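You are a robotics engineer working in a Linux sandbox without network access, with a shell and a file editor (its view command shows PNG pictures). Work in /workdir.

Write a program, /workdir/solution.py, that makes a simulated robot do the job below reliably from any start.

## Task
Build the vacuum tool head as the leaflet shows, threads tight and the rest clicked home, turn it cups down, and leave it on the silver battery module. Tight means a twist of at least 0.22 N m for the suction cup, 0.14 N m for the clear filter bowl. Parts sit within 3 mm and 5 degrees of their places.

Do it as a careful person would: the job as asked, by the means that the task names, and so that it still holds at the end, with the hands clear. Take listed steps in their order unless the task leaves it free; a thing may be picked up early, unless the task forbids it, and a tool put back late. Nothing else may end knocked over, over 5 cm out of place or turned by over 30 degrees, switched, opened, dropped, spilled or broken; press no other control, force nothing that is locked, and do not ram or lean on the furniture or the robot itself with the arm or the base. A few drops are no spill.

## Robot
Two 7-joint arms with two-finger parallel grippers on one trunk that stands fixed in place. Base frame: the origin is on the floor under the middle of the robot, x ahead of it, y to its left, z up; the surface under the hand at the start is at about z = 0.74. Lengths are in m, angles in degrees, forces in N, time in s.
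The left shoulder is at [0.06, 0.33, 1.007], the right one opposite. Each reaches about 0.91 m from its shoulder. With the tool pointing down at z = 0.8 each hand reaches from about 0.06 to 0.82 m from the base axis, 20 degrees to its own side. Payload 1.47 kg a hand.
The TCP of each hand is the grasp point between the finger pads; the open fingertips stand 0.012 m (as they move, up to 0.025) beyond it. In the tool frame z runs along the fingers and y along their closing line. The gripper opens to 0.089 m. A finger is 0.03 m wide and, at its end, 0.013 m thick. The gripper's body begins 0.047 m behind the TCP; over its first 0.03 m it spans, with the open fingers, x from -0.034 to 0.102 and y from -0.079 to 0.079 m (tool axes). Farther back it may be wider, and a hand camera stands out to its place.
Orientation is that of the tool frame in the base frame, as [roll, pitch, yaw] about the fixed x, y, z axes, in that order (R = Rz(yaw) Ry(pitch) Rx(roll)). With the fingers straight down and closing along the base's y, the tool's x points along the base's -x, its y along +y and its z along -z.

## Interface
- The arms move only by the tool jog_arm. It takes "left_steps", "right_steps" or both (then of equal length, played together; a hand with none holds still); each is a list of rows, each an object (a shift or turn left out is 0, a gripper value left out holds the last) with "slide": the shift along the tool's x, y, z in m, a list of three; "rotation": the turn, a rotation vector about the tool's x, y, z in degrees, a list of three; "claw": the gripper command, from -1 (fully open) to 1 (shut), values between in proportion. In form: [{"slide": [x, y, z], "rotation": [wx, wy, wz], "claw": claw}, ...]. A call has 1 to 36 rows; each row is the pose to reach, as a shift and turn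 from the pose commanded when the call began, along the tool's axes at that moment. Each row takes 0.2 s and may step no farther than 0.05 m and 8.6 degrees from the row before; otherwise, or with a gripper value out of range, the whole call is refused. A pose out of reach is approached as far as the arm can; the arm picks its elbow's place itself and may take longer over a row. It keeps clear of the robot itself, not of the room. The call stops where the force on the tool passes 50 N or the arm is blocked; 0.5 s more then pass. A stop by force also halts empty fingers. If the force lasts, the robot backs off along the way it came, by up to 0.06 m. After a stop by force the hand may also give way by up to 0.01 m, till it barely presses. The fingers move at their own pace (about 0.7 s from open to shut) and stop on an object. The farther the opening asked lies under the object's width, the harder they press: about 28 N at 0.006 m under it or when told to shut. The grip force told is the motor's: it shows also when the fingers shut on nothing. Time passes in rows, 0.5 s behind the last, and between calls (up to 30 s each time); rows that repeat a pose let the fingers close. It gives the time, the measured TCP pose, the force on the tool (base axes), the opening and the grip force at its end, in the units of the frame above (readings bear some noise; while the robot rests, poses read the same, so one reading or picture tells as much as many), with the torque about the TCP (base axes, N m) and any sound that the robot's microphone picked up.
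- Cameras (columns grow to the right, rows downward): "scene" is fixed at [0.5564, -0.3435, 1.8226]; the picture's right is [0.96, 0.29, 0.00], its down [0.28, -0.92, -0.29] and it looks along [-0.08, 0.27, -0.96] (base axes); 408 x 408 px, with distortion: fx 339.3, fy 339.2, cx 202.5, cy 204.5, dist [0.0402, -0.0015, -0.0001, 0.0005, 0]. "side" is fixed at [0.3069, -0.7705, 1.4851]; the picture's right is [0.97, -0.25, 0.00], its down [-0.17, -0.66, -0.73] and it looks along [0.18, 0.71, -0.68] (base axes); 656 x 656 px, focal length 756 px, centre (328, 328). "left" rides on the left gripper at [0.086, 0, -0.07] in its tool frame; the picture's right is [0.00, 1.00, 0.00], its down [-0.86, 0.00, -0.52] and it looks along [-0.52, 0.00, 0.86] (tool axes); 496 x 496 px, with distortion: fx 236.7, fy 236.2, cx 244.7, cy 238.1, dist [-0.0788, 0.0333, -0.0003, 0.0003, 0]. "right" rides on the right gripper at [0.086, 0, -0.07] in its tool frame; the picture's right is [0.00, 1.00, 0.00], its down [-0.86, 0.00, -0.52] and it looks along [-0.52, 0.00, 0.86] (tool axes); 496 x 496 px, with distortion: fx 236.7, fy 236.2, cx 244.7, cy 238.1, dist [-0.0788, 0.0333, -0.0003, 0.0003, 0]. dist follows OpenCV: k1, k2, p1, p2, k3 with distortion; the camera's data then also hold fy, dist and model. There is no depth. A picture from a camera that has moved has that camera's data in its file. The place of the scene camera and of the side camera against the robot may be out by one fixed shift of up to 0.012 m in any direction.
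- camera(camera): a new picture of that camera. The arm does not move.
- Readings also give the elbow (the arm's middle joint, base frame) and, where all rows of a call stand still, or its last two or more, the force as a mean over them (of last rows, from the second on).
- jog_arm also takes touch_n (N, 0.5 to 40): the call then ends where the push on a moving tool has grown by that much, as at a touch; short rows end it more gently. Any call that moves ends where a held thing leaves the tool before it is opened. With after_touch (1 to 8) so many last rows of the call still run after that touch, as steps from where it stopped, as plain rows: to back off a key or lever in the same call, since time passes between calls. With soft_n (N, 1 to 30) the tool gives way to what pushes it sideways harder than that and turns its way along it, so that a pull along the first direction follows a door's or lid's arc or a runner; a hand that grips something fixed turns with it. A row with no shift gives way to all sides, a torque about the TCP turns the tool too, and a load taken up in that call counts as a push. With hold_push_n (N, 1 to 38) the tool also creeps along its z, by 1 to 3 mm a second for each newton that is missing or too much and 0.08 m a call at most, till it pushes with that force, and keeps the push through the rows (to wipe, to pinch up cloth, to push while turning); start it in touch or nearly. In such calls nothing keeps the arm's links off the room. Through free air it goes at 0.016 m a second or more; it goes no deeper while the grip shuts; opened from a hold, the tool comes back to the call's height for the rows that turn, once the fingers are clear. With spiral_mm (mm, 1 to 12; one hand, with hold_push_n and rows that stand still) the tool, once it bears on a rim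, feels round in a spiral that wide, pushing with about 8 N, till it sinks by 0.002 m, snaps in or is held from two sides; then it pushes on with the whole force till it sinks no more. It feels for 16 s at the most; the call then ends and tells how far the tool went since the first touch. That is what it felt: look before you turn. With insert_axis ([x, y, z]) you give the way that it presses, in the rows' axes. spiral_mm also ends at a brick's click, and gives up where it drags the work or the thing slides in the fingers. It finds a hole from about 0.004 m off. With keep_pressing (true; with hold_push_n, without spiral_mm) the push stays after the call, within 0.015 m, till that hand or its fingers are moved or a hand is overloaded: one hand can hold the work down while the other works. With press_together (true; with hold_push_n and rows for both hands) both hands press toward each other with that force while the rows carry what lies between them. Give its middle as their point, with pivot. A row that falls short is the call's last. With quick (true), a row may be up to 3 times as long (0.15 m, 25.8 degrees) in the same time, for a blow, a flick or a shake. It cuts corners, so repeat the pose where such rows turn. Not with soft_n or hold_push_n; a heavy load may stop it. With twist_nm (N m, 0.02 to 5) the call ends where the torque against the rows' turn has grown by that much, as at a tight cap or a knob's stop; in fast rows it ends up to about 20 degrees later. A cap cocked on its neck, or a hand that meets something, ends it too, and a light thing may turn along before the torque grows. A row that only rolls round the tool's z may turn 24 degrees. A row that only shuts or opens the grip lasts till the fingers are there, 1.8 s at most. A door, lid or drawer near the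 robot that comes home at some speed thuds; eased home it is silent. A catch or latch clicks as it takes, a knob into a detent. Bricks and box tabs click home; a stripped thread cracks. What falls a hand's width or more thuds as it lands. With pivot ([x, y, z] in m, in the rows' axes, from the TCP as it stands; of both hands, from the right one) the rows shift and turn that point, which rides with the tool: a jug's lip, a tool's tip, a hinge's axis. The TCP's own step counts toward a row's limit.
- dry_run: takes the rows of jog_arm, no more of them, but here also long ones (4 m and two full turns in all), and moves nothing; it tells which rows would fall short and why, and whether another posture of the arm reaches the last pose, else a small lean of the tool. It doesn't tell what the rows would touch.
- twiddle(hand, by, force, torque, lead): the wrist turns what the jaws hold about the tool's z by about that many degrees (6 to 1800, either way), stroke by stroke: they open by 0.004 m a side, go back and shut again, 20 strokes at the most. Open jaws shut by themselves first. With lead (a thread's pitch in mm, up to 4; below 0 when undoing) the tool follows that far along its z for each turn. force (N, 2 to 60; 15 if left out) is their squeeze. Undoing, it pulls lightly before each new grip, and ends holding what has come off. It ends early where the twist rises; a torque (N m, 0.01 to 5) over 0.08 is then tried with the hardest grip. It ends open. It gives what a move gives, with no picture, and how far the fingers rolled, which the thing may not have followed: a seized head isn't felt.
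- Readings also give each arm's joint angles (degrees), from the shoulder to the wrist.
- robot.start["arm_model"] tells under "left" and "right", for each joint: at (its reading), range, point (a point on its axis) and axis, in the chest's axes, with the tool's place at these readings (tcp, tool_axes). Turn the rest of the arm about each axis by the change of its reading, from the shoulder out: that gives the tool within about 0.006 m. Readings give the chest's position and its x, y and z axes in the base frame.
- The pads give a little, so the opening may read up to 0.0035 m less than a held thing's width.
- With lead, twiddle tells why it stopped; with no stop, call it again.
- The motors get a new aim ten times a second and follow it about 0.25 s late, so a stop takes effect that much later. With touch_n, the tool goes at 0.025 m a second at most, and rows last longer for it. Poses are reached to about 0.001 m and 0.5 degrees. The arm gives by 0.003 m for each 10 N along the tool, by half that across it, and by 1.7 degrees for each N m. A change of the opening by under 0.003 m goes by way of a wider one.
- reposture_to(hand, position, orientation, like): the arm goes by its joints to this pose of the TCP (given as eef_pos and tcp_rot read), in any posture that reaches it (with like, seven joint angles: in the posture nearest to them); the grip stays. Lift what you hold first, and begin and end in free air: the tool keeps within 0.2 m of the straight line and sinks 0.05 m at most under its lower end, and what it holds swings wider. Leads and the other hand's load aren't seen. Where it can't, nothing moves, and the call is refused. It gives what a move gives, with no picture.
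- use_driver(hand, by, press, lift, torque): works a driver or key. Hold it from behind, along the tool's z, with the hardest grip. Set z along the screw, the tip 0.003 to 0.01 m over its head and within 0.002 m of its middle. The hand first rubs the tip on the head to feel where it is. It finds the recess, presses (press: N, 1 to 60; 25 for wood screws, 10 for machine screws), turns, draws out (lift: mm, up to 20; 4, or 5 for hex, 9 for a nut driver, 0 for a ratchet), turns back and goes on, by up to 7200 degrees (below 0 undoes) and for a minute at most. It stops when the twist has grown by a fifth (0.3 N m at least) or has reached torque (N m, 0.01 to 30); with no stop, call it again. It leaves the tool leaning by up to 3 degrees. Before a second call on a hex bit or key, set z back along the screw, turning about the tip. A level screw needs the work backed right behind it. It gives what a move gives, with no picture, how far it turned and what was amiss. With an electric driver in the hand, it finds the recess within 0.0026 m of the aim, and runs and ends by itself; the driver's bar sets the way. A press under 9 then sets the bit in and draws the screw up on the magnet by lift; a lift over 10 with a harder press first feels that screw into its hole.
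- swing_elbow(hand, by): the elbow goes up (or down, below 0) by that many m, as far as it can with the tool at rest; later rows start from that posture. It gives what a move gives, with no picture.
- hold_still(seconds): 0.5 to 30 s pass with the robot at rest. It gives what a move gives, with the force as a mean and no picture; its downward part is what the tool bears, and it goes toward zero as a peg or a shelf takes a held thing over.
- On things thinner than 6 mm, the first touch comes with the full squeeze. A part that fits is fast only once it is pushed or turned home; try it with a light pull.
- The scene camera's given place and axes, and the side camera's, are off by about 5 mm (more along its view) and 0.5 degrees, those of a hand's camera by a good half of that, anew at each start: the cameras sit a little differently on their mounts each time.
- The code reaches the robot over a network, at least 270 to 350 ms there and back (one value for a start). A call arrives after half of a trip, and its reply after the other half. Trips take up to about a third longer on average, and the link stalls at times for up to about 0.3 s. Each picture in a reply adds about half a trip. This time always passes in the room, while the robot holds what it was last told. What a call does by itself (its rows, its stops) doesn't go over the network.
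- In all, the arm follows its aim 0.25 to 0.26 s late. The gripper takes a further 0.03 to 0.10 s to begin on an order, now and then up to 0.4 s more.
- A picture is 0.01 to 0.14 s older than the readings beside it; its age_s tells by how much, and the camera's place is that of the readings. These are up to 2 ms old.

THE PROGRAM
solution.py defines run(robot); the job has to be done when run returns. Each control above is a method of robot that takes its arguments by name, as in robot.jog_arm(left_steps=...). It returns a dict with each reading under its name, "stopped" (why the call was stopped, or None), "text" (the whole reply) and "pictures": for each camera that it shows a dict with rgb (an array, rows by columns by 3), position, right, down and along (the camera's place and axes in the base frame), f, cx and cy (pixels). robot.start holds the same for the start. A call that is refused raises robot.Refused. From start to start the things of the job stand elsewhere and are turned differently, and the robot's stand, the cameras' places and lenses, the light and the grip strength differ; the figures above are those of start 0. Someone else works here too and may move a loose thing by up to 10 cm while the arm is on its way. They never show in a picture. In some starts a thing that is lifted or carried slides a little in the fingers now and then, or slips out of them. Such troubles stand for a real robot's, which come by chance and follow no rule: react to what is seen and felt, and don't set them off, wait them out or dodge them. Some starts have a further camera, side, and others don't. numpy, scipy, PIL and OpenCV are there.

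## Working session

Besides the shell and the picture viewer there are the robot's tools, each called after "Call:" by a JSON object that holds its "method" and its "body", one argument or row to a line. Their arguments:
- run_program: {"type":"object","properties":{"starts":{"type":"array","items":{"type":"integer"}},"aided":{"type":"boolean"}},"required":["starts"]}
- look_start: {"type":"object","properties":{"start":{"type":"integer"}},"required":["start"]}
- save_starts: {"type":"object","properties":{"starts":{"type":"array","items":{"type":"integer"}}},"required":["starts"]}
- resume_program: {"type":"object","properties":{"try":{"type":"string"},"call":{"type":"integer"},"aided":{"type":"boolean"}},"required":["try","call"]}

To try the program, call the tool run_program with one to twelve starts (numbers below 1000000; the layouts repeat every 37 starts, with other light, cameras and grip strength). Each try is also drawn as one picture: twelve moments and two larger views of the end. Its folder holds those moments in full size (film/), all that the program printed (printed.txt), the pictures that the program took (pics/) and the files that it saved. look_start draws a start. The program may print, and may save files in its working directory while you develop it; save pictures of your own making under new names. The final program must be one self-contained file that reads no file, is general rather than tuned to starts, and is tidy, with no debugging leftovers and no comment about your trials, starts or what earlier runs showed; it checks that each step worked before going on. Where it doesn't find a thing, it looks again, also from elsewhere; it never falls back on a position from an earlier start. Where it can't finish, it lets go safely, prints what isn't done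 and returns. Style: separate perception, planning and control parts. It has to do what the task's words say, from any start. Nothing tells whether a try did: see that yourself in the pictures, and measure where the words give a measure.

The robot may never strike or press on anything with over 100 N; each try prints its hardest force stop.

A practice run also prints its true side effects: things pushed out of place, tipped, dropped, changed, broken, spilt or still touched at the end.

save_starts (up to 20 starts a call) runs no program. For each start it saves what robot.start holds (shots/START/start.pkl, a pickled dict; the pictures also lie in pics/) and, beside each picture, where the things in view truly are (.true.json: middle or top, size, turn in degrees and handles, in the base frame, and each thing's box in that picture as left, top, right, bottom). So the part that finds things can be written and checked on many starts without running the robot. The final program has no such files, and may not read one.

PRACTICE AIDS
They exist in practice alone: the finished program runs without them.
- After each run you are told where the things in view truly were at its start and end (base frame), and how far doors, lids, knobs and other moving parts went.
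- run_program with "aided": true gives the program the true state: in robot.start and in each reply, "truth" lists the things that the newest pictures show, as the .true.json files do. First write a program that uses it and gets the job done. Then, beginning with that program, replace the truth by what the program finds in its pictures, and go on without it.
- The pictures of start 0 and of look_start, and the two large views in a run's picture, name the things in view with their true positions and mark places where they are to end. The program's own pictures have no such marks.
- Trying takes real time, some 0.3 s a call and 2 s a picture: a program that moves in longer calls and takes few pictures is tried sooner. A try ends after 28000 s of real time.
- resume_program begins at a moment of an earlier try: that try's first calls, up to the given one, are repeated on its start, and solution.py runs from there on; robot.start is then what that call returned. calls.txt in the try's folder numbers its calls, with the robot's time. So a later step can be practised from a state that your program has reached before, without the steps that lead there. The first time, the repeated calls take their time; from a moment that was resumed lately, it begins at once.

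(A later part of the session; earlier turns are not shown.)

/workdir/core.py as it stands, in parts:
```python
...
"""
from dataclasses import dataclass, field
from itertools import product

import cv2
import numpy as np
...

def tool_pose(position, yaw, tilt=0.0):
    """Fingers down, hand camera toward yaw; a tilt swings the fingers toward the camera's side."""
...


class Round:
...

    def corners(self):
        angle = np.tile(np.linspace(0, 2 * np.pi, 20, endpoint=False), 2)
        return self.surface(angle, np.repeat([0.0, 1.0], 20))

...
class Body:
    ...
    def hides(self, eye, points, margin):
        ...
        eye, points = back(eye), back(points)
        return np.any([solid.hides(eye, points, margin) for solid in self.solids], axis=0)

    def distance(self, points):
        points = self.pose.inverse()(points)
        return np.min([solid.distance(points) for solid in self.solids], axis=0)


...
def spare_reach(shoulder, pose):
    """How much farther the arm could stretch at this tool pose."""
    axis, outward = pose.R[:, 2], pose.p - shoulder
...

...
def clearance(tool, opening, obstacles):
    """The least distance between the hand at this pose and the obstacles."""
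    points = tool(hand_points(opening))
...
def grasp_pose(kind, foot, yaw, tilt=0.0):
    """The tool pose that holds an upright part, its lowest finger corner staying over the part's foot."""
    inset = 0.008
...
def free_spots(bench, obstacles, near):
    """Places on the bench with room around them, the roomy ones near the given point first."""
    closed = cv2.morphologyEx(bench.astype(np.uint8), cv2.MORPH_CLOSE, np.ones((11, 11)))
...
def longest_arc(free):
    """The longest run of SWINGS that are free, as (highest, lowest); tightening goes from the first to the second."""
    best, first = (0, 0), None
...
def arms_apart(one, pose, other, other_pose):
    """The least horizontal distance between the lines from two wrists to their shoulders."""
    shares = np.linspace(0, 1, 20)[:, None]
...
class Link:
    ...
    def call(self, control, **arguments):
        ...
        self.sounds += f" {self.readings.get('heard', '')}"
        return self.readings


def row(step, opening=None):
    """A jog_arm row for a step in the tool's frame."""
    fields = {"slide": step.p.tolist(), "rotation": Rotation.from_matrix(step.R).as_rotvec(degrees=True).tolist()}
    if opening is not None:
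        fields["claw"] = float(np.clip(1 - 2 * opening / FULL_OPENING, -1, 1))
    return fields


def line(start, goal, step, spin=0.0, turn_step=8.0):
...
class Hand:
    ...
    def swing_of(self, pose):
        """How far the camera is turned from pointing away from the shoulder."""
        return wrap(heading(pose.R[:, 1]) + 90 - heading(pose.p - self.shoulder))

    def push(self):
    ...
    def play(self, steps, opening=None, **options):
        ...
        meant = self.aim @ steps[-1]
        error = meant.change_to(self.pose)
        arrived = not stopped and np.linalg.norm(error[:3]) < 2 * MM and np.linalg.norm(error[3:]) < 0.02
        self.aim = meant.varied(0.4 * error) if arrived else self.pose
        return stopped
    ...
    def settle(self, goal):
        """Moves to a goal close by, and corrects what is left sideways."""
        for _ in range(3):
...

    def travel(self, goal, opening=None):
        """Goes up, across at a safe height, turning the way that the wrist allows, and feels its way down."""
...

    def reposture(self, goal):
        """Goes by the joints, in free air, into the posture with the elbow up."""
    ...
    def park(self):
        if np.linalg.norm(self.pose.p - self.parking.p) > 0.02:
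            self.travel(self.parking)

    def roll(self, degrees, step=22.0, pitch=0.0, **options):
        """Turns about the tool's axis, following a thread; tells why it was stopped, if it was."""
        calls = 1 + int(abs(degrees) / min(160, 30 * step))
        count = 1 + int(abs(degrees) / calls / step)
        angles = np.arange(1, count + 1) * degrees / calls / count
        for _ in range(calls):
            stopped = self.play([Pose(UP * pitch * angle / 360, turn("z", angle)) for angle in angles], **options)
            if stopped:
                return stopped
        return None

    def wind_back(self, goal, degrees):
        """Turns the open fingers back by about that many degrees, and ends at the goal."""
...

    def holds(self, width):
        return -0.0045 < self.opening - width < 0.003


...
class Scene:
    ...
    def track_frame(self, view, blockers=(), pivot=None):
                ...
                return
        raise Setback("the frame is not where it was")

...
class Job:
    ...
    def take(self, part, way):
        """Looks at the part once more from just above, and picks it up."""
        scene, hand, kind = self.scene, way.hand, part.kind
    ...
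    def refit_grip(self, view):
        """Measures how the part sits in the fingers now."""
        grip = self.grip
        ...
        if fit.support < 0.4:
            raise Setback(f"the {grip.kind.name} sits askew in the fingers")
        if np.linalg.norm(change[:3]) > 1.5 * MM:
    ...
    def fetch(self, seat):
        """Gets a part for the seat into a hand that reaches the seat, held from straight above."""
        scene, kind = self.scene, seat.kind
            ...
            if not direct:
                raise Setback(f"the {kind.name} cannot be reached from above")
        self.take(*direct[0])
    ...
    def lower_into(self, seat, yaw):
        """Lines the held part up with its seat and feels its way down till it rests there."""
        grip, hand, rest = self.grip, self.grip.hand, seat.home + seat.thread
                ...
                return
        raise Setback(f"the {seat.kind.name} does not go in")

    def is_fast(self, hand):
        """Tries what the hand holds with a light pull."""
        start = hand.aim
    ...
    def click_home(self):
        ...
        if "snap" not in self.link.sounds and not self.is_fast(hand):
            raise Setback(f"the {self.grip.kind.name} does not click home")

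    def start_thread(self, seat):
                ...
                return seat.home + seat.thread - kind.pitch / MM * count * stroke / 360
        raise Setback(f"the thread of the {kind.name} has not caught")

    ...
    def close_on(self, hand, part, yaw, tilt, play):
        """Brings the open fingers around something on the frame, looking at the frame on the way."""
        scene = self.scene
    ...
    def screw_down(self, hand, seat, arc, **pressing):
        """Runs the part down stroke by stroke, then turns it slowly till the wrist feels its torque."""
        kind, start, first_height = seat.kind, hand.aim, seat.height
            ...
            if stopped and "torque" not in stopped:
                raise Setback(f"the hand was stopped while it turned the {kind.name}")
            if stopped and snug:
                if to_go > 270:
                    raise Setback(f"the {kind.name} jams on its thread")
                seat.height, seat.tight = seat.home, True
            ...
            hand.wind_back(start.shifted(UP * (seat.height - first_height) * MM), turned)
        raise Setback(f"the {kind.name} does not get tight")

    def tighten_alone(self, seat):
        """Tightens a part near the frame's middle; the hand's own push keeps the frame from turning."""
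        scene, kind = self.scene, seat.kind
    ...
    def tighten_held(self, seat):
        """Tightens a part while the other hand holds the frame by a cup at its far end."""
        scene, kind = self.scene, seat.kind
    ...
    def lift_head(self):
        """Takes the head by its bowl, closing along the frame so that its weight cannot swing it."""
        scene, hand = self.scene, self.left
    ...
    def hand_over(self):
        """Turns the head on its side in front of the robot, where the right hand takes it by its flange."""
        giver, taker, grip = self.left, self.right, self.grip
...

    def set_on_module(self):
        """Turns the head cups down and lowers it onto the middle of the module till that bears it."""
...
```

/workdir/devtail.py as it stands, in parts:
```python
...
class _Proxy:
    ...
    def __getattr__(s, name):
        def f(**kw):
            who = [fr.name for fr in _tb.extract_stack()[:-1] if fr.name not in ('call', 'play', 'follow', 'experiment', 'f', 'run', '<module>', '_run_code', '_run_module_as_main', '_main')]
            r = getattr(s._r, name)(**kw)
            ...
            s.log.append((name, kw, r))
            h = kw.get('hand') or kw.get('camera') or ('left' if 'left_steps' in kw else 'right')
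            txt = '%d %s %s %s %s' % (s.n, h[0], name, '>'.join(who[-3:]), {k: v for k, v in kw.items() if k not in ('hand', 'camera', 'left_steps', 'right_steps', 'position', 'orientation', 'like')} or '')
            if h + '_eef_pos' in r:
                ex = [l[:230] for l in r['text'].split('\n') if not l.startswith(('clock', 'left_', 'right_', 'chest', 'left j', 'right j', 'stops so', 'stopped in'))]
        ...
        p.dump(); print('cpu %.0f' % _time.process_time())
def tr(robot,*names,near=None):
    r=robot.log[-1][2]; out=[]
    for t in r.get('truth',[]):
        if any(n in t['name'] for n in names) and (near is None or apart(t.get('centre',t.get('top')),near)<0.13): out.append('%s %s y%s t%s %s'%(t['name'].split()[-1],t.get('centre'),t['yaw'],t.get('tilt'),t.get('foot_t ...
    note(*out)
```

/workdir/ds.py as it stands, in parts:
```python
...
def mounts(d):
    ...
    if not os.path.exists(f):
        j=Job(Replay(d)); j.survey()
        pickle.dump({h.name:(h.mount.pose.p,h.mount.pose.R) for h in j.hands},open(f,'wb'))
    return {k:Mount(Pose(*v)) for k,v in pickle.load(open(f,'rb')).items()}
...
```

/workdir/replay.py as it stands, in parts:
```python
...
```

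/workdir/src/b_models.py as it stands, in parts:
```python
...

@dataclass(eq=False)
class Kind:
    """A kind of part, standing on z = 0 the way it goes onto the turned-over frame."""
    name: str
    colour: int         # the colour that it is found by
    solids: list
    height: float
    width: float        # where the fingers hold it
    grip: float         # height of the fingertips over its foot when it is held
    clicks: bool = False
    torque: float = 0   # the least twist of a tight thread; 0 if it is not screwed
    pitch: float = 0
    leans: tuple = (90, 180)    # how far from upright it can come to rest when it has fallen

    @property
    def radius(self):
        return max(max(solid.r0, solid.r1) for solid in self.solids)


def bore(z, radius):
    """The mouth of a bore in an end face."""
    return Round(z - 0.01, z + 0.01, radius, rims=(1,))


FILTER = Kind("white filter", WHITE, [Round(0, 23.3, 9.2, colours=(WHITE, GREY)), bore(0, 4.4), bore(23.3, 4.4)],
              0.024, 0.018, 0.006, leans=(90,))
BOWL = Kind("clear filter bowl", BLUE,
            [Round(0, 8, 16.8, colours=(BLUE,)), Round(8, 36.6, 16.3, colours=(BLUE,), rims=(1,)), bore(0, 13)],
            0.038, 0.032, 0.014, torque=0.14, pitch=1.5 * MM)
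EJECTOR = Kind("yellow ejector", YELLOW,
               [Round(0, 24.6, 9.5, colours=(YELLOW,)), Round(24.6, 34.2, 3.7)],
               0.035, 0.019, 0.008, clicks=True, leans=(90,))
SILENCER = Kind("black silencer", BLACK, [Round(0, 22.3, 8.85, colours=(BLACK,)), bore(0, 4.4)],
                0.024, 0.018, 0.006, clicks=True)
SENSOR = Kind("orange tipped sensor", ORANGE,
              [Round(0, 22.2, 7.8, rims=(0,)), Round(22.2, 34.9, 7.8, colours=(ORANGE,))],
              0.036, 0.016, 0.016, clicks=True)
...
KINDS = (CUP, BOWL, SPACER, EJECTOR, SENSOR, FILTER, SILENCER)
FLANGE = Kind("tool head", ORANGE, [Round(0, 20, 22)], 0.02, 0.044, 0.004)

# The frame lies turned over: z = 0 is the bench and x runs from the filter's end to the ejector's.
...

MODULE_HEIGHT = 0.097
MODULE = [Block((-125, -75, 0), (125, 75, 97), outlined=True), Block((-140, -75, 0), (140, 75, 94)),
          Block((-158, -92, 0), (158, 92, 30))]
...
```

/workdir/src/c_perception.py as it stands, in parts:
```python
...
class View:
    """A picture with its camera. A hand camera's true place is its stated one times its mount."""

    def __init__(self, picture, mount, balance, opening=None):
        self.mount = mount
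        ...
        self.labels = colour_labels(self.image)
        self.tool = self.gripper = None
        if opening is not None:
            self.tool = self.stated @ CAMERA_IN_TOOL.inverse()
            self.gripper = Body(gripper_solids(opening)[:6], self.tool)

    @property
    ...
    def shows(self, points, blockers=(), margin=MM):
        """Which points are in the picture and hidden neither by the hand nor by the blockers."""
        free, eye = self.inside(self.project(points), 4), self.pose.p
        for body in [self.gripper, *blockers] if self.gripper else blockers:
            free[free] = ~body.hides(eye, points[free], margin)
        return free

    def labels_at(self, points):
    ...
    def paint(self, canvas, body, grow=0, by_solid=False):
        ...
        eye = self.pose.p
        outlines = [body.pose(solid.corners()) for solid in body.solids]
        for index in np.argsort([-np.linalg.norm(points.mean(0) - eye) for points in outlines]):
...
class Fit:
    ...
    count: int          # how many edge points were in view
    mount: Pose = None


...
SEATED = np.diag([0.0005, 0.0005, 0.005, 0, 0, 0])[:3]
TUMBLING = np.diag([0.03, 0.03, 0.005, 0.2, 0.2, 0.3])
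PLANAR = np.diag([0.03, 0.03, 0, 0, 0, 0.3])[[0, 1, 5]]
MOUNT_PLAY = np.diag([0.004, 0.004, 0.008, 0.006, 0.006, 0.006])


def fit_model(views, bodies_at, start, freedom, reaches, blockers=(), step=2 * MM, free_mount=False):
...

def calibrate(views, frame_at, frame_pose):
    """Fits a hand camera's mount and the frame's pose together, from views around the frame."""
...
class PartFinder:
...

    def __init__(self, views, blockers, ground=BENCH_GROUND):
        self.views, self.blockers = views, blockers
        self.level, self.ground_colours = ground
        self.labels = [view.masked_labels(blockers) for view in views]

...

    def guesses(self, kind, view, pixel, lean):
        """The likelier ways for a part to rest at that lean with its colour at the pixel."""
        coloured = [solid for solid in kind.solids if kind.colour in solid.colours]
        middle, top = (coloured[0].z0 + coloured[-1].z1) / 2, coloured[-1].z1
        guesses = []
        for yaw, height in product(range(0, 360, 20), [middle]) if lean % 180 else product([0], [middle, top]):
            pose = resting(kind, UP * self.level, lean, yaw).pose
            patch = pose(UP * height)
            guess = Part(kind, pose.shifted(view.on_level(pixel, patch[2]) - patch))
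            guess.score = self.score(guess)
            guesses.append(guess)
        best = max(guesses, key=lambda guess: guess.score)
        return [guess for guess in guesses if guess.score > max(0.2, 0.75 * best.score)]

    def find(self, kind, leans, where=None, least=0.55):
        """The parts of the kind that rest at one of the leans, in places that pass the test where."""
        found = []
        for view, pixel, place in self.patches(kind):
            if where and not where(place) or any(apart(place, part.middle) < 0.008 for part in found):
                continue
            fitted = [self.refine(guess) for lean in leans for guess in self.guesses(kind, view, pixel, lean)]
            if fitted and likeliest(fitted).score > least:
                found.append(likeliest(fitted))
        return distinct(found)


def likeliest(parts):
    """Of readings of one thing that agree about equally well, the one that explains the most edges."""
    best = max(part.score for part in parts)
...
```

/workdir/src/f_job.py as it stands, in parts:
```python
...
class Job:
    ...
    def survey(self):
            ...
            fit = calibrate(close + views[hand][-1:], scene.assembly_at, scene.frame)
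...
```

View /workdir/v/a.png

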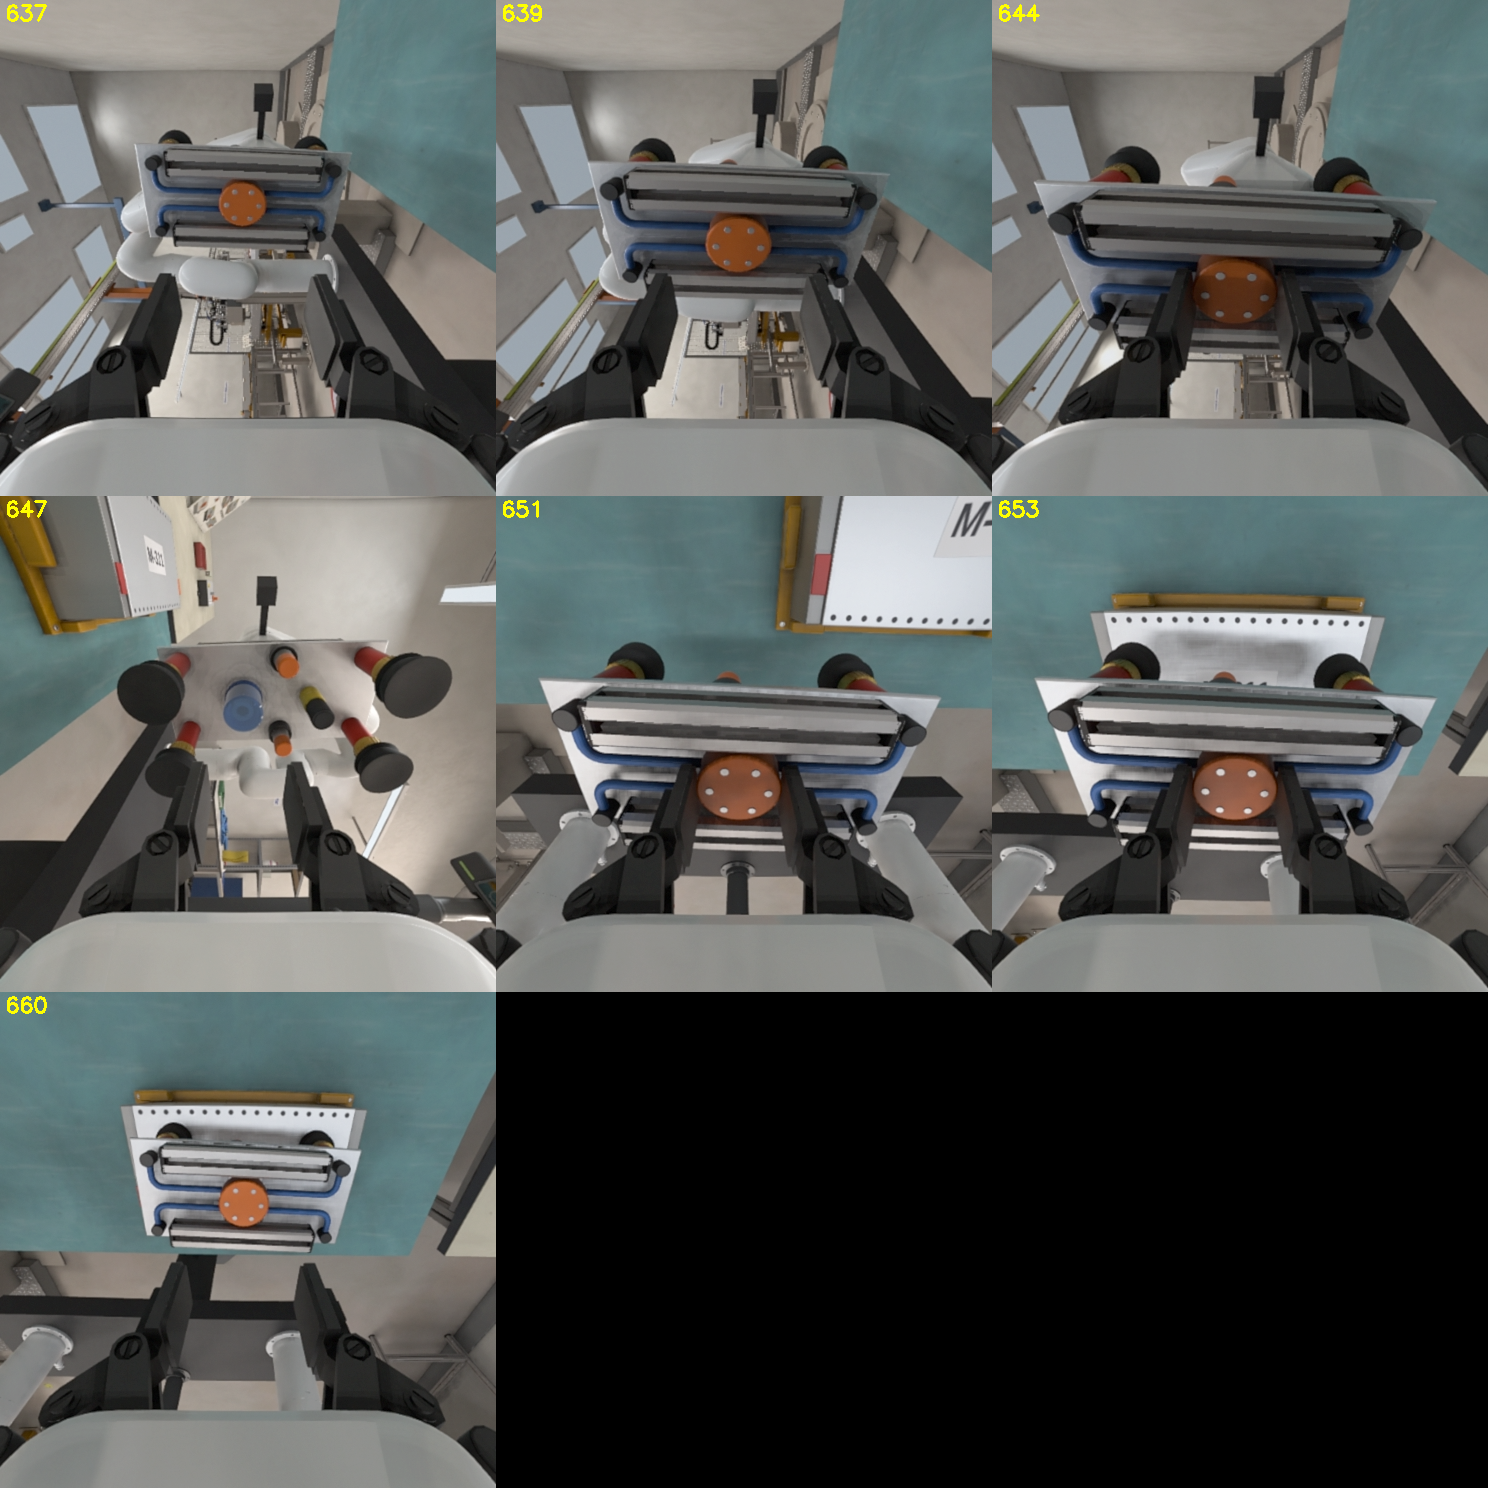

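```bash
cd /workdir && grep -B9 "fell short" runs/021_start1/trace.txt | cut -c1-200 | grep -v '#'; python3 - <<'E'
from ds import *
L=[x for x in pickle.load(open('runs/021_start1/log.pkl','rb')) if x[0]!='dry_run']
print(L[107][1]['left_steps'][-1],len(L[107][1]['left_steps']),L[106][2].get('left_eef_pos'),L[105][2].get('left_eef_pos'),L[105][2].get('left_tcp_rot'),L[105][2]['left_joint angles'],L[107][2]['left_joint angles']); print(L[107][2]['text'][-300:])
print(L[105][1]['left_steps'][-1],L[104][1]['left_steps'][-1])
K={k['n']:k for k in looks(20,[6],'') if k['n']>630}
from dev_util import *
ims=[]
for n,H in ((637,Pose((.42128,.00024,1.0),[[0.004, 1.0, -0.007], [0.005, 0.007, 1.0], [1.0, -0.004, -0.005]])),(660,None)):
    v=K[n]['view']
    if H is None:
        t=[t for t in K[n]['truth'] if 'frame' in t['name']][0]; print(t)
        H=Pose((*t['centre'][:2],t['foot_top_z'][1]),turn('z',90)@turn('x',180))
    H=Pose(H.p,Rotation.from_matrix(H.R).as_matrix())@Pose((0,0,0),turn('x',180))
    for z in (20,23,25):
        TOP=[Block((-99.5,-48.4,-26.4),(99.5,48.4,-z),outlined=True),Round(-20,0,22,rims=(1,)),Block((-78,-44,-20),(78,-22,0)),Block((-78,22,-20),(78,44,0))]
        f=fit_model([v],lambda p:[Body(TOP,p)],H,np.diag([.01,.01,.005,.05,.05,.05]),(8,6,4,2.5,1.5))
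        print(n,z,H.change_to(f.pose)*[1e3,1e3,1e3,57,57,57],f.support,f.count)
    im=cv2.resize(K[n]['pic']['rgb'],None,fx=2.5,fy=2.5,interpolation=cv2.INTER_CUBIC)
    P,_=visible_edges(v,[Body(TOP,f.pose)],(),0.002)
    for u in v.project(P): cv2.circle(im,tuple(np.rint((u+.5)*2.5-.5).astype(int)),1,(255,0,255),-1)
    ims.append(im[300:700,280:930])
save('v/a.png',grid(ims,2))
E
```

```text
102 l jog_arm drops>set_opening  t=247 p[579.8 119.4 889.2] r[175.8, 11.0, 40.7] F[0.2 0.  0.1] T[0.03, 0.0, 0.03] o70.1 g0 heard: thud 
103 r hold_still drops {'seconds': 2} t=250 p[ 329.8 -480.9 1049.5] r[-179.9, -0.1, -29.9] F[-0.  -0.1 -0.2] T[-0.02, -0.02, 0.0] o88.9 g0  
104 l jog_arm drops>move  t=251 p[579.  120.  899.1] r[-179.8, 0.0, 41.2] F[-0.7 -0.7 -1. ] T[0.01, -0.03, 0.0] o70.1 g0  
105 l jog_arm drops>rise>move  t=252 p[579.  119.5 911.4] r[-179.9, 0.1, 41.1] F[-0.1 -0.5 -0.6] T[-0.01, -0.02, -0.01] o70.1 g0  
106 l camera drops>look 
107 l jog_arm drops>take>travel  t=255 p[647.7 289.9 910.4] r[179.9, 0.1, -5.7] F[-0.3 -0.7 -0.3] T[0.0, -0.01, -0.02] o56.1 g0  
{'slide': [0.16303525023358667, -0.08100202113768415, 0.0008097188668069188], 'rotation': [-0.06668305626954063, 0.07382584937978098, 46.73891562743468], 'claw': -0.258426966292135} 6 None [0.579, 0.1195, 0.9114] [-179.9, 0.1, 41.1] [-104.1, -41.3, 110.2, 97.8, 40.9, 71.0, 37.2] [-132.5, -40.2, 121.2, 90.1, 35.9, 70.6, -23.5]
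9
right_grip_force: 0.0
right_joint angles: [-30.8, -33.5, 1.2, 133.6, 0.8, 79.8, -0.1]
right_elbow: [-0.0389, -0.2676, 1.2782]
left joints allow a turn about the tool's z of: [170.0, -210.0]
chest position: [-0.0, 0.0002, 1.007]
chest axes: [[1.0, 0.0001, 0.0], [-0.0001, 1.0, 0.0], [0.0, 0.0, 1.0]]
{'slide': [-6.407220181081641e-07, -1.51233748795776e-05, -0.010859772854178718], 'rotation': [2.9149043838002263e-15, -1.0818623361714095e-16, -2.3829333671175195e-16]} {'slide': [-0.0019174988032337192, 0.0007249086623543066, -0.009833967991902615], 'rotation': [4.164410836254282, 10.98619030479008, 0.09438279948410674]}
637 20 [ 2.46  0.52 -0.63  0.17  0.67  0.29] 0.6666244268417358 229
637 23 [ 3.06 -2.62 -0.56  0.01  1.    0.16] 0.7082391977310181 227
637 25 [ 2.69 -3.34 -0.54  0.57 -0.38  3.17] 0.5659716129302979 227
{'name': 'tool head frame', 'centre': [0.56, -0.201, 0.902], 'size': [0.2, 0.098, 0.076], 'yaw': 88.0, 'tilt': 180, 'foot_top_z': [0.864, 0.94]}
660 20 [ 0.23 -0.21 -2.81  0.06 -0.15 -2.05] 0.8098974227905273 227
660 23 [ 0.49 -0.22  0.08  0.06  0.57 -2.06] 0.7914389967918396 227
660 25 [ 0.3  -0.37  2.16  0.18  0.05 -2.07] 0.7237635850906372 226
```

View /workdir/v/a.png

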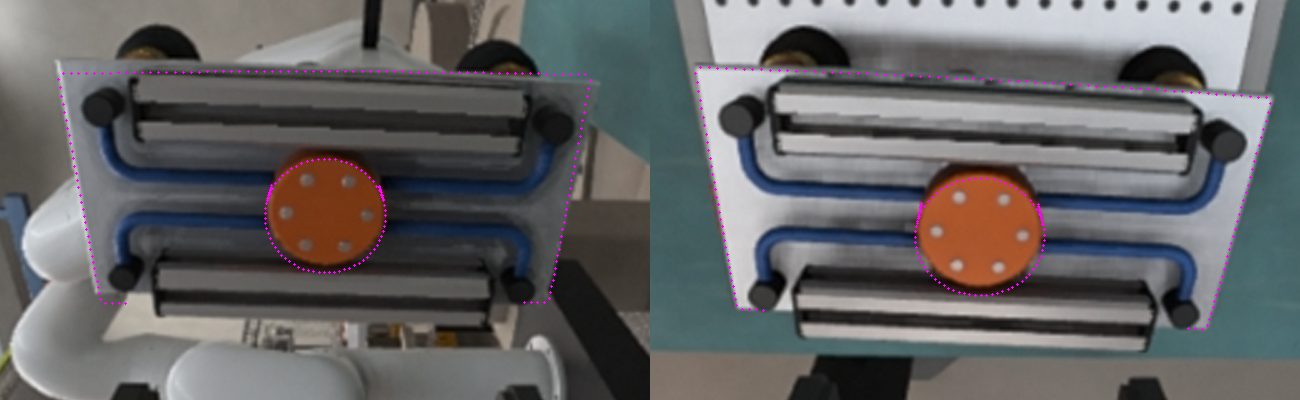

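```bash
cd /workdir && python3 - <<'E'
import pickle,glob,numpy as np
np.set_printoptions(precision=0,suppress=True,linewidth=200)
for d in sorted(glob.glob('runs/020*'))[:10]+['runs/021_start1']:
    L=[x for x in pickle.load(open(d+'/log.pkl','rb')) if x[0]=='jog_arm']
    for h in ('left','right'):
        J=np.array([x[2][h+'_joint angles'] for x in L]); E=np.array([x[2][h+'_elbow'] for x in L])*1000
        print(d[5:],h[0],J.min(0),J.max(0),'elbow',E.min(0),E.max(0))
    if d.endswith('start0'): print({k:[j for j in v] for k,v in pickle.load(open(d+'/log.pkl','rb'))[0][2]['arm_model']['left'].items() if k in('range','point')})
L=[x for x in pickle.load(open('runs/021_start1/log.pkl','rb')) if x[0]=='jog_arm']
for x in L[10:100:4]: print(np.array(x[2]['left_joint angles']),np.array(x[2]['left_eef_pos'])*1000,np.array(x[2]['left_elbow'])*1000,x[2]['left_tcp_rot'])
E
```

```text
020_start0 l [-113.  -50.  -21.   54.  -56.  -25. -120.] [ 44.  59. 139. 157.  94. 100. 162.] elbow [ -71.   96. 1115.] [ 324.  367. 1305.]
020_start0 r [-36. -54. -88.  66. -25. -26. -80.] [112.  50.  32. 163.  75.  87. 147.] elbow [ -90. -554. 1155.] [ 308. -206. 1306.]
{'range': [[-175.0, 175.0], [-116.0, 118.0], [-175.0, 175.0], [-3.0, 181.0], [-175.0, 175.0], [-95.0, 178.0], [-175.0, 175.0]], 'point': [[0.06, 0.33, 0.0], [0.06, 0.33, 0.0], [0.014, 0.4542, 0.2613], [0.0515, 0.424, 0.2823], [0.3082, 0.1998, 0.3667], [0.3082, 0.1998, 0.3667], [0.3629, 0.1471, 0.2697]]}
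020_start10 l [-138.  -64.   -0.   50.  -97.   18. -168.] [ 36.  84. 151. 154.  68. 121. 162.] elbow [ -85.   65. 1075.] [ 325.  615. 1305.]
020_start10 r [ -12. -103.  -76.   65.  -87.   22.  -86.] [133.  51.  38. 180.  12. 114. 148.] elbow [ -74. -624.  971.] [ 274. -178. 1309.]
020_start13 l [-52. -36.  -1.  98. -37.  20. -86.] [ 11.  42.  96. 150.  30.  80.  70.] elbow [ -50.  216. 1200.] [ 284.  356. 1304.]
020_start13 r [-14. -35. -17. 109. -10.  17. -88.] [ 38.   3.  36. 153.  12.  81.  90.] elbow [ -71. -344. 1276.] [ 128. -285. 1302.]
020_start17 l [-28. -36. -19.  76. -23.  23. -75.] [ 42.  44.  35. 142.   8.  81.  89.] elbow [ -71.  186. 1181.] [ 283.  361. 1304.]
020_start17 r [-26. -34.  -7. 108.  -5.  17. -86.] [ 12.  11.  26. 144.   8.  80.  92.] elbow [ -54. -316. 1278.] [ 160. -278. 1303.]
020_start2 l [-140.  -67.   -0.   65. -169.   11. -163.] [ 10.  93. 156. 170.  67. 105. 157.] elbow [-85.  76. 984.] [ 304.  628. 1305.]
020_start2 r [-20. -37. -30. 108. -12. -28. -87.] [ 55.   8.  36. 173. 102.  95. 152.] elbow [ -78. -381. 1272.] [ 136. -277. 1307.]
020_start20 l [ -34.  -37.  -23.   47.  -40.  -44. -129.] [ 41.  78.  60. 144.  39.  82. 149.] elbow [ -79.  177. 1027.] [ 348.  380. 1305.]
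020_start20 r [-60. -40.  10.  67. -36.  28. -71.] [ 24.  50.  75. 141.  31.  83.  95.] elbow [ -50. -350. 1168.] [ 302. -196. 1300.]
020_start29 l [-134.  -52.   -1.   60.  -86.   18. -149.] [ 18. 100. 152. 154.  92. 104. 168.] elbow [-77.  96. 949.] [ 343.  597. 1305.]
020_start29 r [ -67.  -44.   -4.   64.  -55.    4. -148.] [ 50.  60. 119. 148. 100.  94. 153.] elbow [ -49. -353. 1116.] [ 336. -194. 1303.]
020_start33 l [ -37.  -34.   -3.   48.  -48.   11. -125.] [ 23.  85.  72. 142.  14.  80. 157.] elbow [ -52.  222. 1004.] [ 360.  427. 1305.]
020_start33 r [-59. -39.  10.  55. -39.  31. -72.] [ 34.  56.  74. 142.  31.  83.  95.] elbow [ -49. -340. 1141.] [ 295. -173. 1297.]
020_start6 l [-158.  -60.   -3.   49.  -53.   15. -141.] [ 23.  64. 151. 155. 118. 103. 165.] elbow [ -82.  125. 1090.] [ 338.  518. 1306.]
020_start6 r [-100.  -38.  -14.   57.  -38.    2. -135.] [ 49.  55. 145. 146. 108.  95. 145.] elbow [ -49. -340. 1149.] [ 301. -158. 1306.]
020_start9 l [-27. -36. -22.  63. -24.  25. -76.] [ 41.  50.  34. 142.   8.  82.  89.] elbow [ -75.  175. 1159.] [ 277.  370. 1305.]
020_start9 r [ -40.  -36.  -17.   54.  -44.   18. -134.] [ 33.  64.  71. 142.  16.  81. 148.] elbow [ -69. -398. 1087.] [ 332. -238. 1298.]
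021_start1 l [-156.  -63.   -1.   47.  -36.   18. -103.] [ 19.  64. 144. 142.  49.  89.  95.] elbow [ -92.  133. 1098.] [ 333.  468. 1301.]
021_start1 r [-31. -34.  -0. 109.  -8.  17. -84.] [ 14.  13.  28. 142.  10.  80.  93.] elbow [ -50. -310. 1278.] [ 168. -268. 1300.]
[  7.   0.  33. 137.   1.  18.  -1.] [456.  -3. 910.] [ 103.  296. 1300.] [179.7, -25.0, -40.4]
[ 16.  53.  32.  79. -30.  57.  16.] [571. -65. 771.] [ 302.  233. 1148.] [179.9, 0.1, -37.7]
[  1.  44.  27.  72. -20.  68.  24.] [679. 120. 883.] [ 296.  301. 1186.] [180.0, -0.4, -5.0]
[  2.  43.  27.  69. -18.  72.  23.] [679. 120. 911.] [ 293.  297. 1188.] [179.7, -0.1, -5.1]
[-24.  28.  23. 115. -17.  40.  11.] [584. 346. 781.] [ 231.  383. 1242.] [-179.9, 0.3, 1.6]
[ -9.  11.  40. 117.   6.  61.  74.] [448.  62. 905.] [ 158.  309. 1287.] [-177.2, 13.4, 46.0]
[ 12.  60.  37.  57. -33.  72.  13.] [656. -21. 829.] [ 322.  242. 1116.] [-179.9, -0.2, -30.6]
[ -0.  42.  38.  74. -26.  72.  38.] [641.  61. 910.] [ 288.  297. 1193.] [179.6, -0.1, 0.1]
[  0.  43.  37.  75. -25.  71.  38.] [640.  60. 898.] [ 293.  296. 1193.] [179.9, 0.3, -0.1]
[-20.  39.  36. 103. -30.  48.  20.] [616. 212. 781.] [ 277.  372. 1207.] [-179.9, 0.0, -12.1]
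[-21.  42.  50.  81. -36.  74. -46.] [660. 200. 911.] [ 280.  371. 1200.] [-179.2, 3.6, -78.8]
[-13.  56.  33.  64. -29.  68.  13.] [734. 266. 823.] [ 325.  366. 1137.] [179.9, 0.1, -5.6]
[-15.  53.  36.  54. -28.  80.  -9.] [740. 300. 910.] [ 320.  364. 1148.] [179.9, 0.1, -22.9]
[-17.  54.  37.  58. -29.  77.  -8.] [740. 301. 888.] [ 317.  372. 1149.] [179.8, -0.3, -22.8]
[-43.  16.  56. 142. -25.  32. -32.] [448. 225. 779.] [ 170.  369. 1279.] [179.8, 0.3, -65.6]
[-104.  -43.  111.  100.   44.   69.   35.] [580. 121. 889.] [ 162.  133. 1208.] [179.7, 0.1, 40.9]
[-104.  -41.  110.   98.   41.   71.   37.] [579. 120. 911.] [ 159.  139. 1217.] [-179.9, 0.1, 41.1]
[-107.  -34.  128.  122.   41.   43.  -28.] [509. 138. 772.] [ 157.  156. 1230.] [179.7, 0.0, -23.0]
[-117.  -21.  127.  120.   22.   49. -103.] [540. 221. 851.] [ 159.  229. 1269.] [179.8, 0.0, -99.7]
[-113.  -14.  123.  117.   14.   56.  -97.] [540. 221. 910.] [ 139.  257. 1283.] [179.9, 0.0, -100.1]
[-152.   48.  142.  132.  -27.   89.   30.] [ 328.  480. 1050.] [ -92.  446. 1234.] [-179.7, -0.1, 30.1]
[-97.   6. 127. 116.  -7.  43.   6.] [ 549.   67. 1053.] [ 102.  333. 1301.] [-180.0, -25.1, -27.8]
[-81.   0. 121. 137.  -1.  18.   1.] [454.  -1. 910.] [ 101.  298. 1298.] [-179.9, -25.2, -40.1]
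```

```bash
cd /workdir && python3 - <<'E'
from ds import *
D=[]
for st in (0,2,6,29):
    K=[k for k in looks(20,[st],'set_on_module')]; k=K[-1]
    t=[t for t in k['truth'] if 'frame' in t['name']][0]
    D.append((k['view'],Pose((*t['centre'][:2],t['foot_top_z'][1]),turn('z',t['yaw']))))
    D.append((K[-2]['view'],Pose((*t['centre'][:2],t['foot_top_z'][1]+0.0505),turn('z',t['yaw']))))
for z in (21,22,23):
  for zf in (0,1.5,3):
    for r in (21,22):
        TOP=[Block((-99.5,-48.4,-26.4),(99.5,48.4,-z),outlined=True),Round(-z,-zf,r,rims=(1,)),Block((-72,-46,-20),(72,-24,0)),Block((-72,24,-20),(72,46,0))]
        F=[fit_model([v],lambda p:[Body(TOP,p)],H,np.diag([.01,.01,.005,.05,.05,.05]),(8,6,4,2.5,1.5)) for v,H in D]
        print(z,zf,r,np.mean([H.change_to(f.pose)*[1e3,1e3,1e3,57,57,57] for f,(v,H) in zip(F,D)],0),np.array([f.support for f in F]))
E
```

```text
21 0 21 [-0.06 -0.52 -2.22  0.18  0.49  0.16] [0.83 0.61 0.81 0.64 0.81 0.64 0.84 0.77]
21 0 22 [-0.43 -0.54 -2.16  0.13  0.28  0.14] [0.8  0.56 0.8  0.79 0.79 0.75 0.81 0.73]
21 1.5 21 [-0.42 -0.46 -2.16  0.13  0.25  0.15] [0.88 0.7  0.87 0.9  0.91 0.88 0.86 0.68]
21 1.5 22 [-0.49 -0.55 -2.15  0.13  0.18  0.14] [0.93 0.66 0.84 0.72 0.83 0.67 0.86 0.69]
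21 3 21 [-0.52 -0.46 -2.14  0.12  0.27  0.13] [0.86 0.67 0.87 0.71 0.88 0.71 0.84 0.63]
21 3 22 [-0.54 -0.39 -2.15  0.05  0.18  0.15] [0.9  0.8  0.9  0.89 0.87 0.88 0.87 0.63]
22 0 21 [ 0.44 -0.48 -1.2   0.1   0.54 -0.01] [0.81 0.49 0.81 0.77 0.77 0.63 0.82 0.73]
22 0 22 [-0.26 -0.58 -1.13  0.15  0.26  0.24] [0.78 0.66 0.81 0.61 0.8  0.71 0.8  0.66]
22 1.5 21 [ 0.01 -0.53 -1.19  0.17  0.21  0.17] [0.84 0.68 0.84 0.76 0.83 0.69 0.85 0.74]
22 1.5 22 [-0.46 -0.51 -1.16  0.1   0.21  0.15] [0.81 0.61 0.79 0.79 0.8  0.77 0.82 0.72]
22 3 21 [-0.48 -0.5  -1.11  0.15  0.31  0.15] [0.86 0.8  0.88 0.89 0.92 0.9  0.88 0.66]
22 3 22 [-0.4  -0.39 -1.17  0.05  0.16  0.17] [0.91 0.77 0.89 0.76 0.9  0.68 0.92 0.66]
23 0 21 [ 0.68 -0.42 -0.22  0.05  0.53  0.03] [0.75 0.6  0.88 0.73 0.79 0.65 0.76 0.63]
23 0 22 [-0.16 -0.5  -0.19  0.12  0.45  0.21] [0.74 0.68 0.78 0.59 0.79 0.72 0.8  0.67]
23 1.5 21 [ 0.89 -0.57 -0.23  0.17  0.68  0.03] [0.85 0.79 0.82 0.83 0.8  0.79 0.83 0.76]
23 1.5 22 [-0.21 -0.35 -0.15  0.04  0.24  0.23] [0.78 0.68 0.8  0.62 0.8  0.71 0.81 0.66]
23 3 21 [-0.19 -0.48 -0.19  0.12  0.11  0.27] [0.86 0.81 0.84 0.77 0.88 0.78 0.86 0.7 ]
23 3 22 [-0.16 -0.48 -0.18  0.09 -0.05  0.15] [0.84 0.64 0.8  0.66 0.81 0.77 0.84 0.73]
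```

```bash
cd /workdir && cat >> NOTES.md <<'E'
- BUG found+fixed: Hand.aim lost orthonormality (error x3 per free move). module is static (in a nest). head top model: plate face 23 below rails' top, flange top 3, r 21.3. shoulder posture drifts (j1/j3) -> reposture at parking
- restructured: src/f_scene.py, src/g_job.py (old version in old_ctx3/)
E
mkdir -p old_ctx3 && cp src/*.py old_ctx3/ && python3 - <<'E'
p='src/a_geometry.py'; s=open(p).read()
s=s.replace('''from dataclasses import dataclass, field
from itertools import product
''','''from dataclasses import dataclass, field
from functools import cached_property, lru_cache
from itertools import cycle, product
''')
s=s.replace('''    def corners(self):
        angle = np.tile''','''    @cached_property
    def corners(self):
        angle = np.tile''')
s=s.replace('''    def corners(self):
        return self.filled''','''    @cached_property
    def corners(self):
        return self.filled''')
s=s.replace('''        return np.any([solid.hides(eye, points, margin) for solid in self.solids], axis=0)
''','''        return np.any([solid.hides(eye, points, margin) for solid in self.solids], axis=0)

    @cached_property
    def corners(self):
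        return self.pose(np.concatenate([solid.corners for solid in self.solids]))
''')
s=s.replace('''def tool_pose(''','''def tool_yaw(pose):
    """The heading of the hand camera's side of a tool pose."""
    return heading(pose.R[:, 1]) + 90


def tool_pose(''')
open(p,'w').write(s)

p='src/b_models.py'; s=open(p).read()
s=s.replace('''FLANGE = Kind("tool head", ORANGE, [Round(0, 20, 22)], 0.02, 0.044, 0.004)
''','''FLANGE = Kind("tool head", ORANGE, [Round(0, 20, 21.3, colours=(ORANGE,))], 0.02, 0.044, 0.004)
''')
s=s.replace('''MODULE_HEIGHT = 0.097
''','''# The head's top side, cups down: z = 0 is the top of the rails, with the flange between them.
HEAD_TOP = [Block((-99.5, -48.4, -26.4), (99.5, 48.4, -23), outlined=True), Round(-23, -3, 21.3, rims=(1,)),
            Block((-72, -46, -20), (72, -24, 0)), Block((-72, 24, -20), (72, 46, 0))]
TURNED_OVER = Pose(R=turn("x", 180))

MODULE_HEIGHT = 0.097
''')
open(p,'w').write(s)

p='src/c_perception.py'; s=open(p).read()
s=s.replace('solid.corners()','solid.corners')
s=s.replace('''        return min(self.pose(solid.corners)[:, 2].min() for solid in self.kind.solids)''','''        return self.body.corners[:, 2].min()''')
s=s.replace('''        free, eye = self.inside(self.project(points), 4), self.pose.p
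        for body in [self.gripper, *blockers] if self.gripper else blockers:
            free[free] = ~body.hides(eye, points[free], margin)
        return free
''','''        pixels = self.project(points)
        free, eye = self.inside(pixels, 4), self.pose.p
        free[free] = ~self.gripper.hides(eye, points[free], margin)
        for body in blockers:
            outline = self.project(body.corners)
            near = free & ((pixels > outline.min(0) - 6) & (pixels < outline.max(0) + 6)).all(1)
            if near.any():
                free[near] = ~body.hides(eye, points[near], margin)
        return free
''')
s=s.replace('''    """A picture with its camera. A hand camera's true place is its stated one times its mount."""

    def __init__(self, picture, mount, balance, opening=None):''','''    """A hand camera's picture. The camera's true place is its stated one times its mount."""

    def __init__(self, picture, mount, balance, opening):''')
s=s.replace('''        self.tool = self.gripper = None
        if opening is not None:
            self.tool = self.stated @ CAMERA_IN_TOOL.inverse()
            self.gripper = Body(gripper_solids(opening)[:6], self.tool)
''','''        self.tool = self.stated @ CAMERA_IN_TOOL.inverse()
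        self.gripper = Body(gripper_solids(opening)[:6], self.tool)
''')
s=s.replace("for body in [self.gripper, *blockers] if self.gripper else blockers:","for body in [self.gripper, *blockers]:")
s=s.replace('''    mount: Pose = None
''','')
s=s.replace('''TUMBLING = np.diag([0.03, 0.03, 0.005, 0.2, 0.2, 0.3])
PLANAR = np.diag([0.03, 0.03, 0, 0, 0, 0.3])[[0, 1, 5]]
''','''PLANAR = np.diag([0.03, 0.03, 0, 0, 0, 0.3])[[0, 1, 5]]
TUMBLING = np.diag([0.03, 0.03, 0.005, 0.2, 0.2, 0.3])
SWAYING = np.diag([0.01, 0.01, 0.01, 0.05, 0.05, 0.05])
''')
s=s.replace('''def calibrate(''','''def fit_head(views, frame, freedom=SWAYING):
    """Fits the head's top side near a pose of the frame; the fit's pose is the frame's too."""
    fits = [fit_model(views, lambda pose: [Body(HEAD_TOP, pose @ TURNED_OVER)], frame, freedom, reaches)
            for reaches in ((5, 4, 2.5, 1.5), (16, 12, 8, 6, 4, 2.5, 1.5))]
    return max(fits, key=lambda fit: fit.support * (fit.count > 80))


def search_head(views):
    """The frame's pose if the head stands cups down on the bench or on the module; else None."""
    fits = []
    for level in (BENCH_Z + HEAD_HEIGHT, BENCH_Z + HEAD_HEIGHT + MODULE_HEIGHT):
        places = []
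        for _, _, place in PartFinder(views, (), (level - 0.015, ())).patches(FLANGE):
            if all(apart(place, other) > 0.01 for other in places):
                places.append(np.r_[place[:2], level])
        fits += [fit_head(views, Pose(place, turn("z", yaw)) @ TURNED_OVER, PLANAR)
                 for place, yaw in product(places, range(0, 180, 15))]
    best = max(fits, key=lambda fit: fit.support, default=None)
    return best.pose if best and best.support > 0.55 else None


def calibrate(''')
a=s.index('    def guesses(self'); b=s.index('def likeliest')
s=s[:a]+'''    def guesses(self, kind, view, pixel, lean):
        """The likelier ways for a part to rest at that lean with its colour at the pixel."""
        coloured = [solid for solid in kind.solids if kind.colour in solid.colours]
        middle, top = (coloured[0].z0 + coloured[-1].z1) / 2, coloured[-1].z1
        guesses = []
        for yaw, height in product(range(0, 360, 20), [middle]) if lean % 180 else product([0], [middle, top]):
            pose = resting(kind, UP * self.level, lean, yaw).pose
            patch = pose(UP * height)
            guess = Part(kind, pose.shifted(view.on_level(pixel, patch[2]) - patch))
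            guess.score = self.score(guess)
            guesses.append(guess)
        best = max(guesses, key=lambda guess: guess.score)
        if lean == 90:      # an outline hardly tells the two ends apart
            guesses = [best, resting(kind, np.r_[best.middle[:2], self.level], -90, best.pose.yaw_of_z)]
        return [guess for guess in guesses if best.score > 0.2 and guess.score > 0.8 * best.score]

    def find(self, kind, leans, where, least):
        """The parts of the kind that rest at one of the leans, in places that pass the test where."""
        found = []
        for view, pixel, place in self.patches(kind):
            if where(place) and all(apart(place, part.middle) > 0.012 or part.score < 0.7 for part in found):
                fitted = [self.refine(guess) for lean in leans for guess in self.guesses(kind, view, pixel, lean)]
                if fitted and likeliest(fitted).score > least:
                    found.append(likeliest(fitted))
        return distinct(found)


'''+s[b:]
s=s.replace('''        best = max(guesses, key=lambda guess: guess.score)
        if lean == 90:      # an outline hardly tells the two ends apart
            guesses = [best, resting(kind, np.r_[best.middle[:2], self.level], -90, best.pose.yaw_of_z)]
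        return [guess for guess in guesses if best.score > 0.2 and guess.score > 0.8 * best.score]
''','''        guesses.sort(key=lambda guess: -guess.score)
        return [guess for guess in guesses[:6] if guess.score > max(0.2, 0.8 * guesses[0].score)]
''')
open(p,'w').write(s)

p='src/e_control.py'; s=open(p).read()
s=s.replace('''        return self.readings


def row''','''        return self.readings

    def can_play(self, **steps):
        """Whether the arms would reach every row; nothing moves."""
        try:
            return "fall short" not in self.robot.dry_run(**steps)["text"]
        except self.robot.Refused:
            return False


def row''')
s=s.replace('''        return wrap(heading(pose.R[:, 1]) + 90 - heading(pose.p - self.shoulder))
''','''        return wrap(tool_yaw(pose) - heading(pose.p - self.shoulder))

    @property
    def is_wound(self):
        """Whether the arm has worked itself round, far from its plain posture."""
        joints = self.read("joint angles")
        return abs(joints[2]) > 85
''')
s=s.replace('''        error = meant.change_to(self.pose)
''','''        error = self.pose.change_to(meant)
''').replace("self.aim = meant.varied(0.4 * error) if arrived else self.pose","self.aim = self.pose.varied(0.6 * error) if arrived else self.pose")
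a=s.index('    def travel('); b=s.index('    def reposture(')
s=s[:a]+'''    def route(self, goal):
        """Poses across to over the goal at a safe height, turning the way that the wrist allows."""
        up, over = overhead(self.aim), overhead(goal)
        spin = (self.swing_of(over) - self.swing_of(up)
                + wrap(heading(over.p - self.shoulder) - heading(up.p - self.shoulder)))
        return line(up, over, 0.03, spin)

    def reaches(self, goal):
        """Whether the arm, as it stands, can travel to the goal."""
        back, poses = self.aim.inverse(), [overhead(self.aim), *self.route(goal)[::3], overhead(goal), goal]
        return self.link.can_play(**{f"{self.name}_steps": [row(back @ pose) for pose in poses]})

    def travel(self, goal, opening=None):
        """Goes up, across, and feels its way down."""
        self.rise()
        stopped = self.follow(self.route(goal), opening)
        if not stopped and overhead(goal).p[2] > goal.p[2] + MM:
            stopped = self.move(goal, step=0.01, touch_n=6)
        if not stopped and np.linalg.norm(self.pose.p - goal.p) > 0.004:
            stopped = self.move(goal)
        if stopped or np.linalg.norm(self.pose.p - goal.p) > 0.004:
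            raise Setback(f"the {self.name} hand did not get there: {stopped or 'it fell short'}")

    def descend(self, goal, approach):
        """Lines up that far over the goal, and goes straight down to it with a light touch."""
        above = goal.shifted(UP * approach)
        if self.follow(line(self.aim, above, 0.004) + line(above, goal, 0.005) + [goal], touch_n=5):
            raise Setback(f"the fingers of the {self.name} hand met something")

'''+s[b:]
s=s.replace('''            self.travel(self.parking)

''','''            self.travel(self.parking)
        if self.is_wound:
            self.reposture(self.parking)

    def withdraw(self):
        """Lets go, and gets clear: upward if the fingers point down, and backward if they are level."""
        if self.read("grip_force") > 5:
            self.set_opening(min(self.opening + LOOSE, FULL_OPENING))
        if self.pose.R[2, 2] > -0.4:
            self.carry(self.aim @ Pose(-UP * 0.1))
            self.carry(tool_pose(self.aim.p + (0, self.side * 0.12, 0), 0))
        self.rise()

''')
s=s.replace('''    def holds(self, width):
        return -0.0045 < self.opening - width < 0.003
''','''    def holds(self, width):
        return -0.001 - 0.2 * width < self.opening - width < 0.004
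''')
a=s.index('@dataclass\nclass Grip:')
s=s[:a]+'''@dataclass
class Grip:
    """A part in a hand. held is the pose, in the tool frame, of the footing that it will be put down on;
    stance is the part's pose on that footing."""
    hand: Hand
    kind: Kind
    width: float
    held: Pose
    stance: Pose = field(default_factory=Pose)

    @property
    def pose(self):
        return self.hand.pose @ self.held

    @property
    def height(self):
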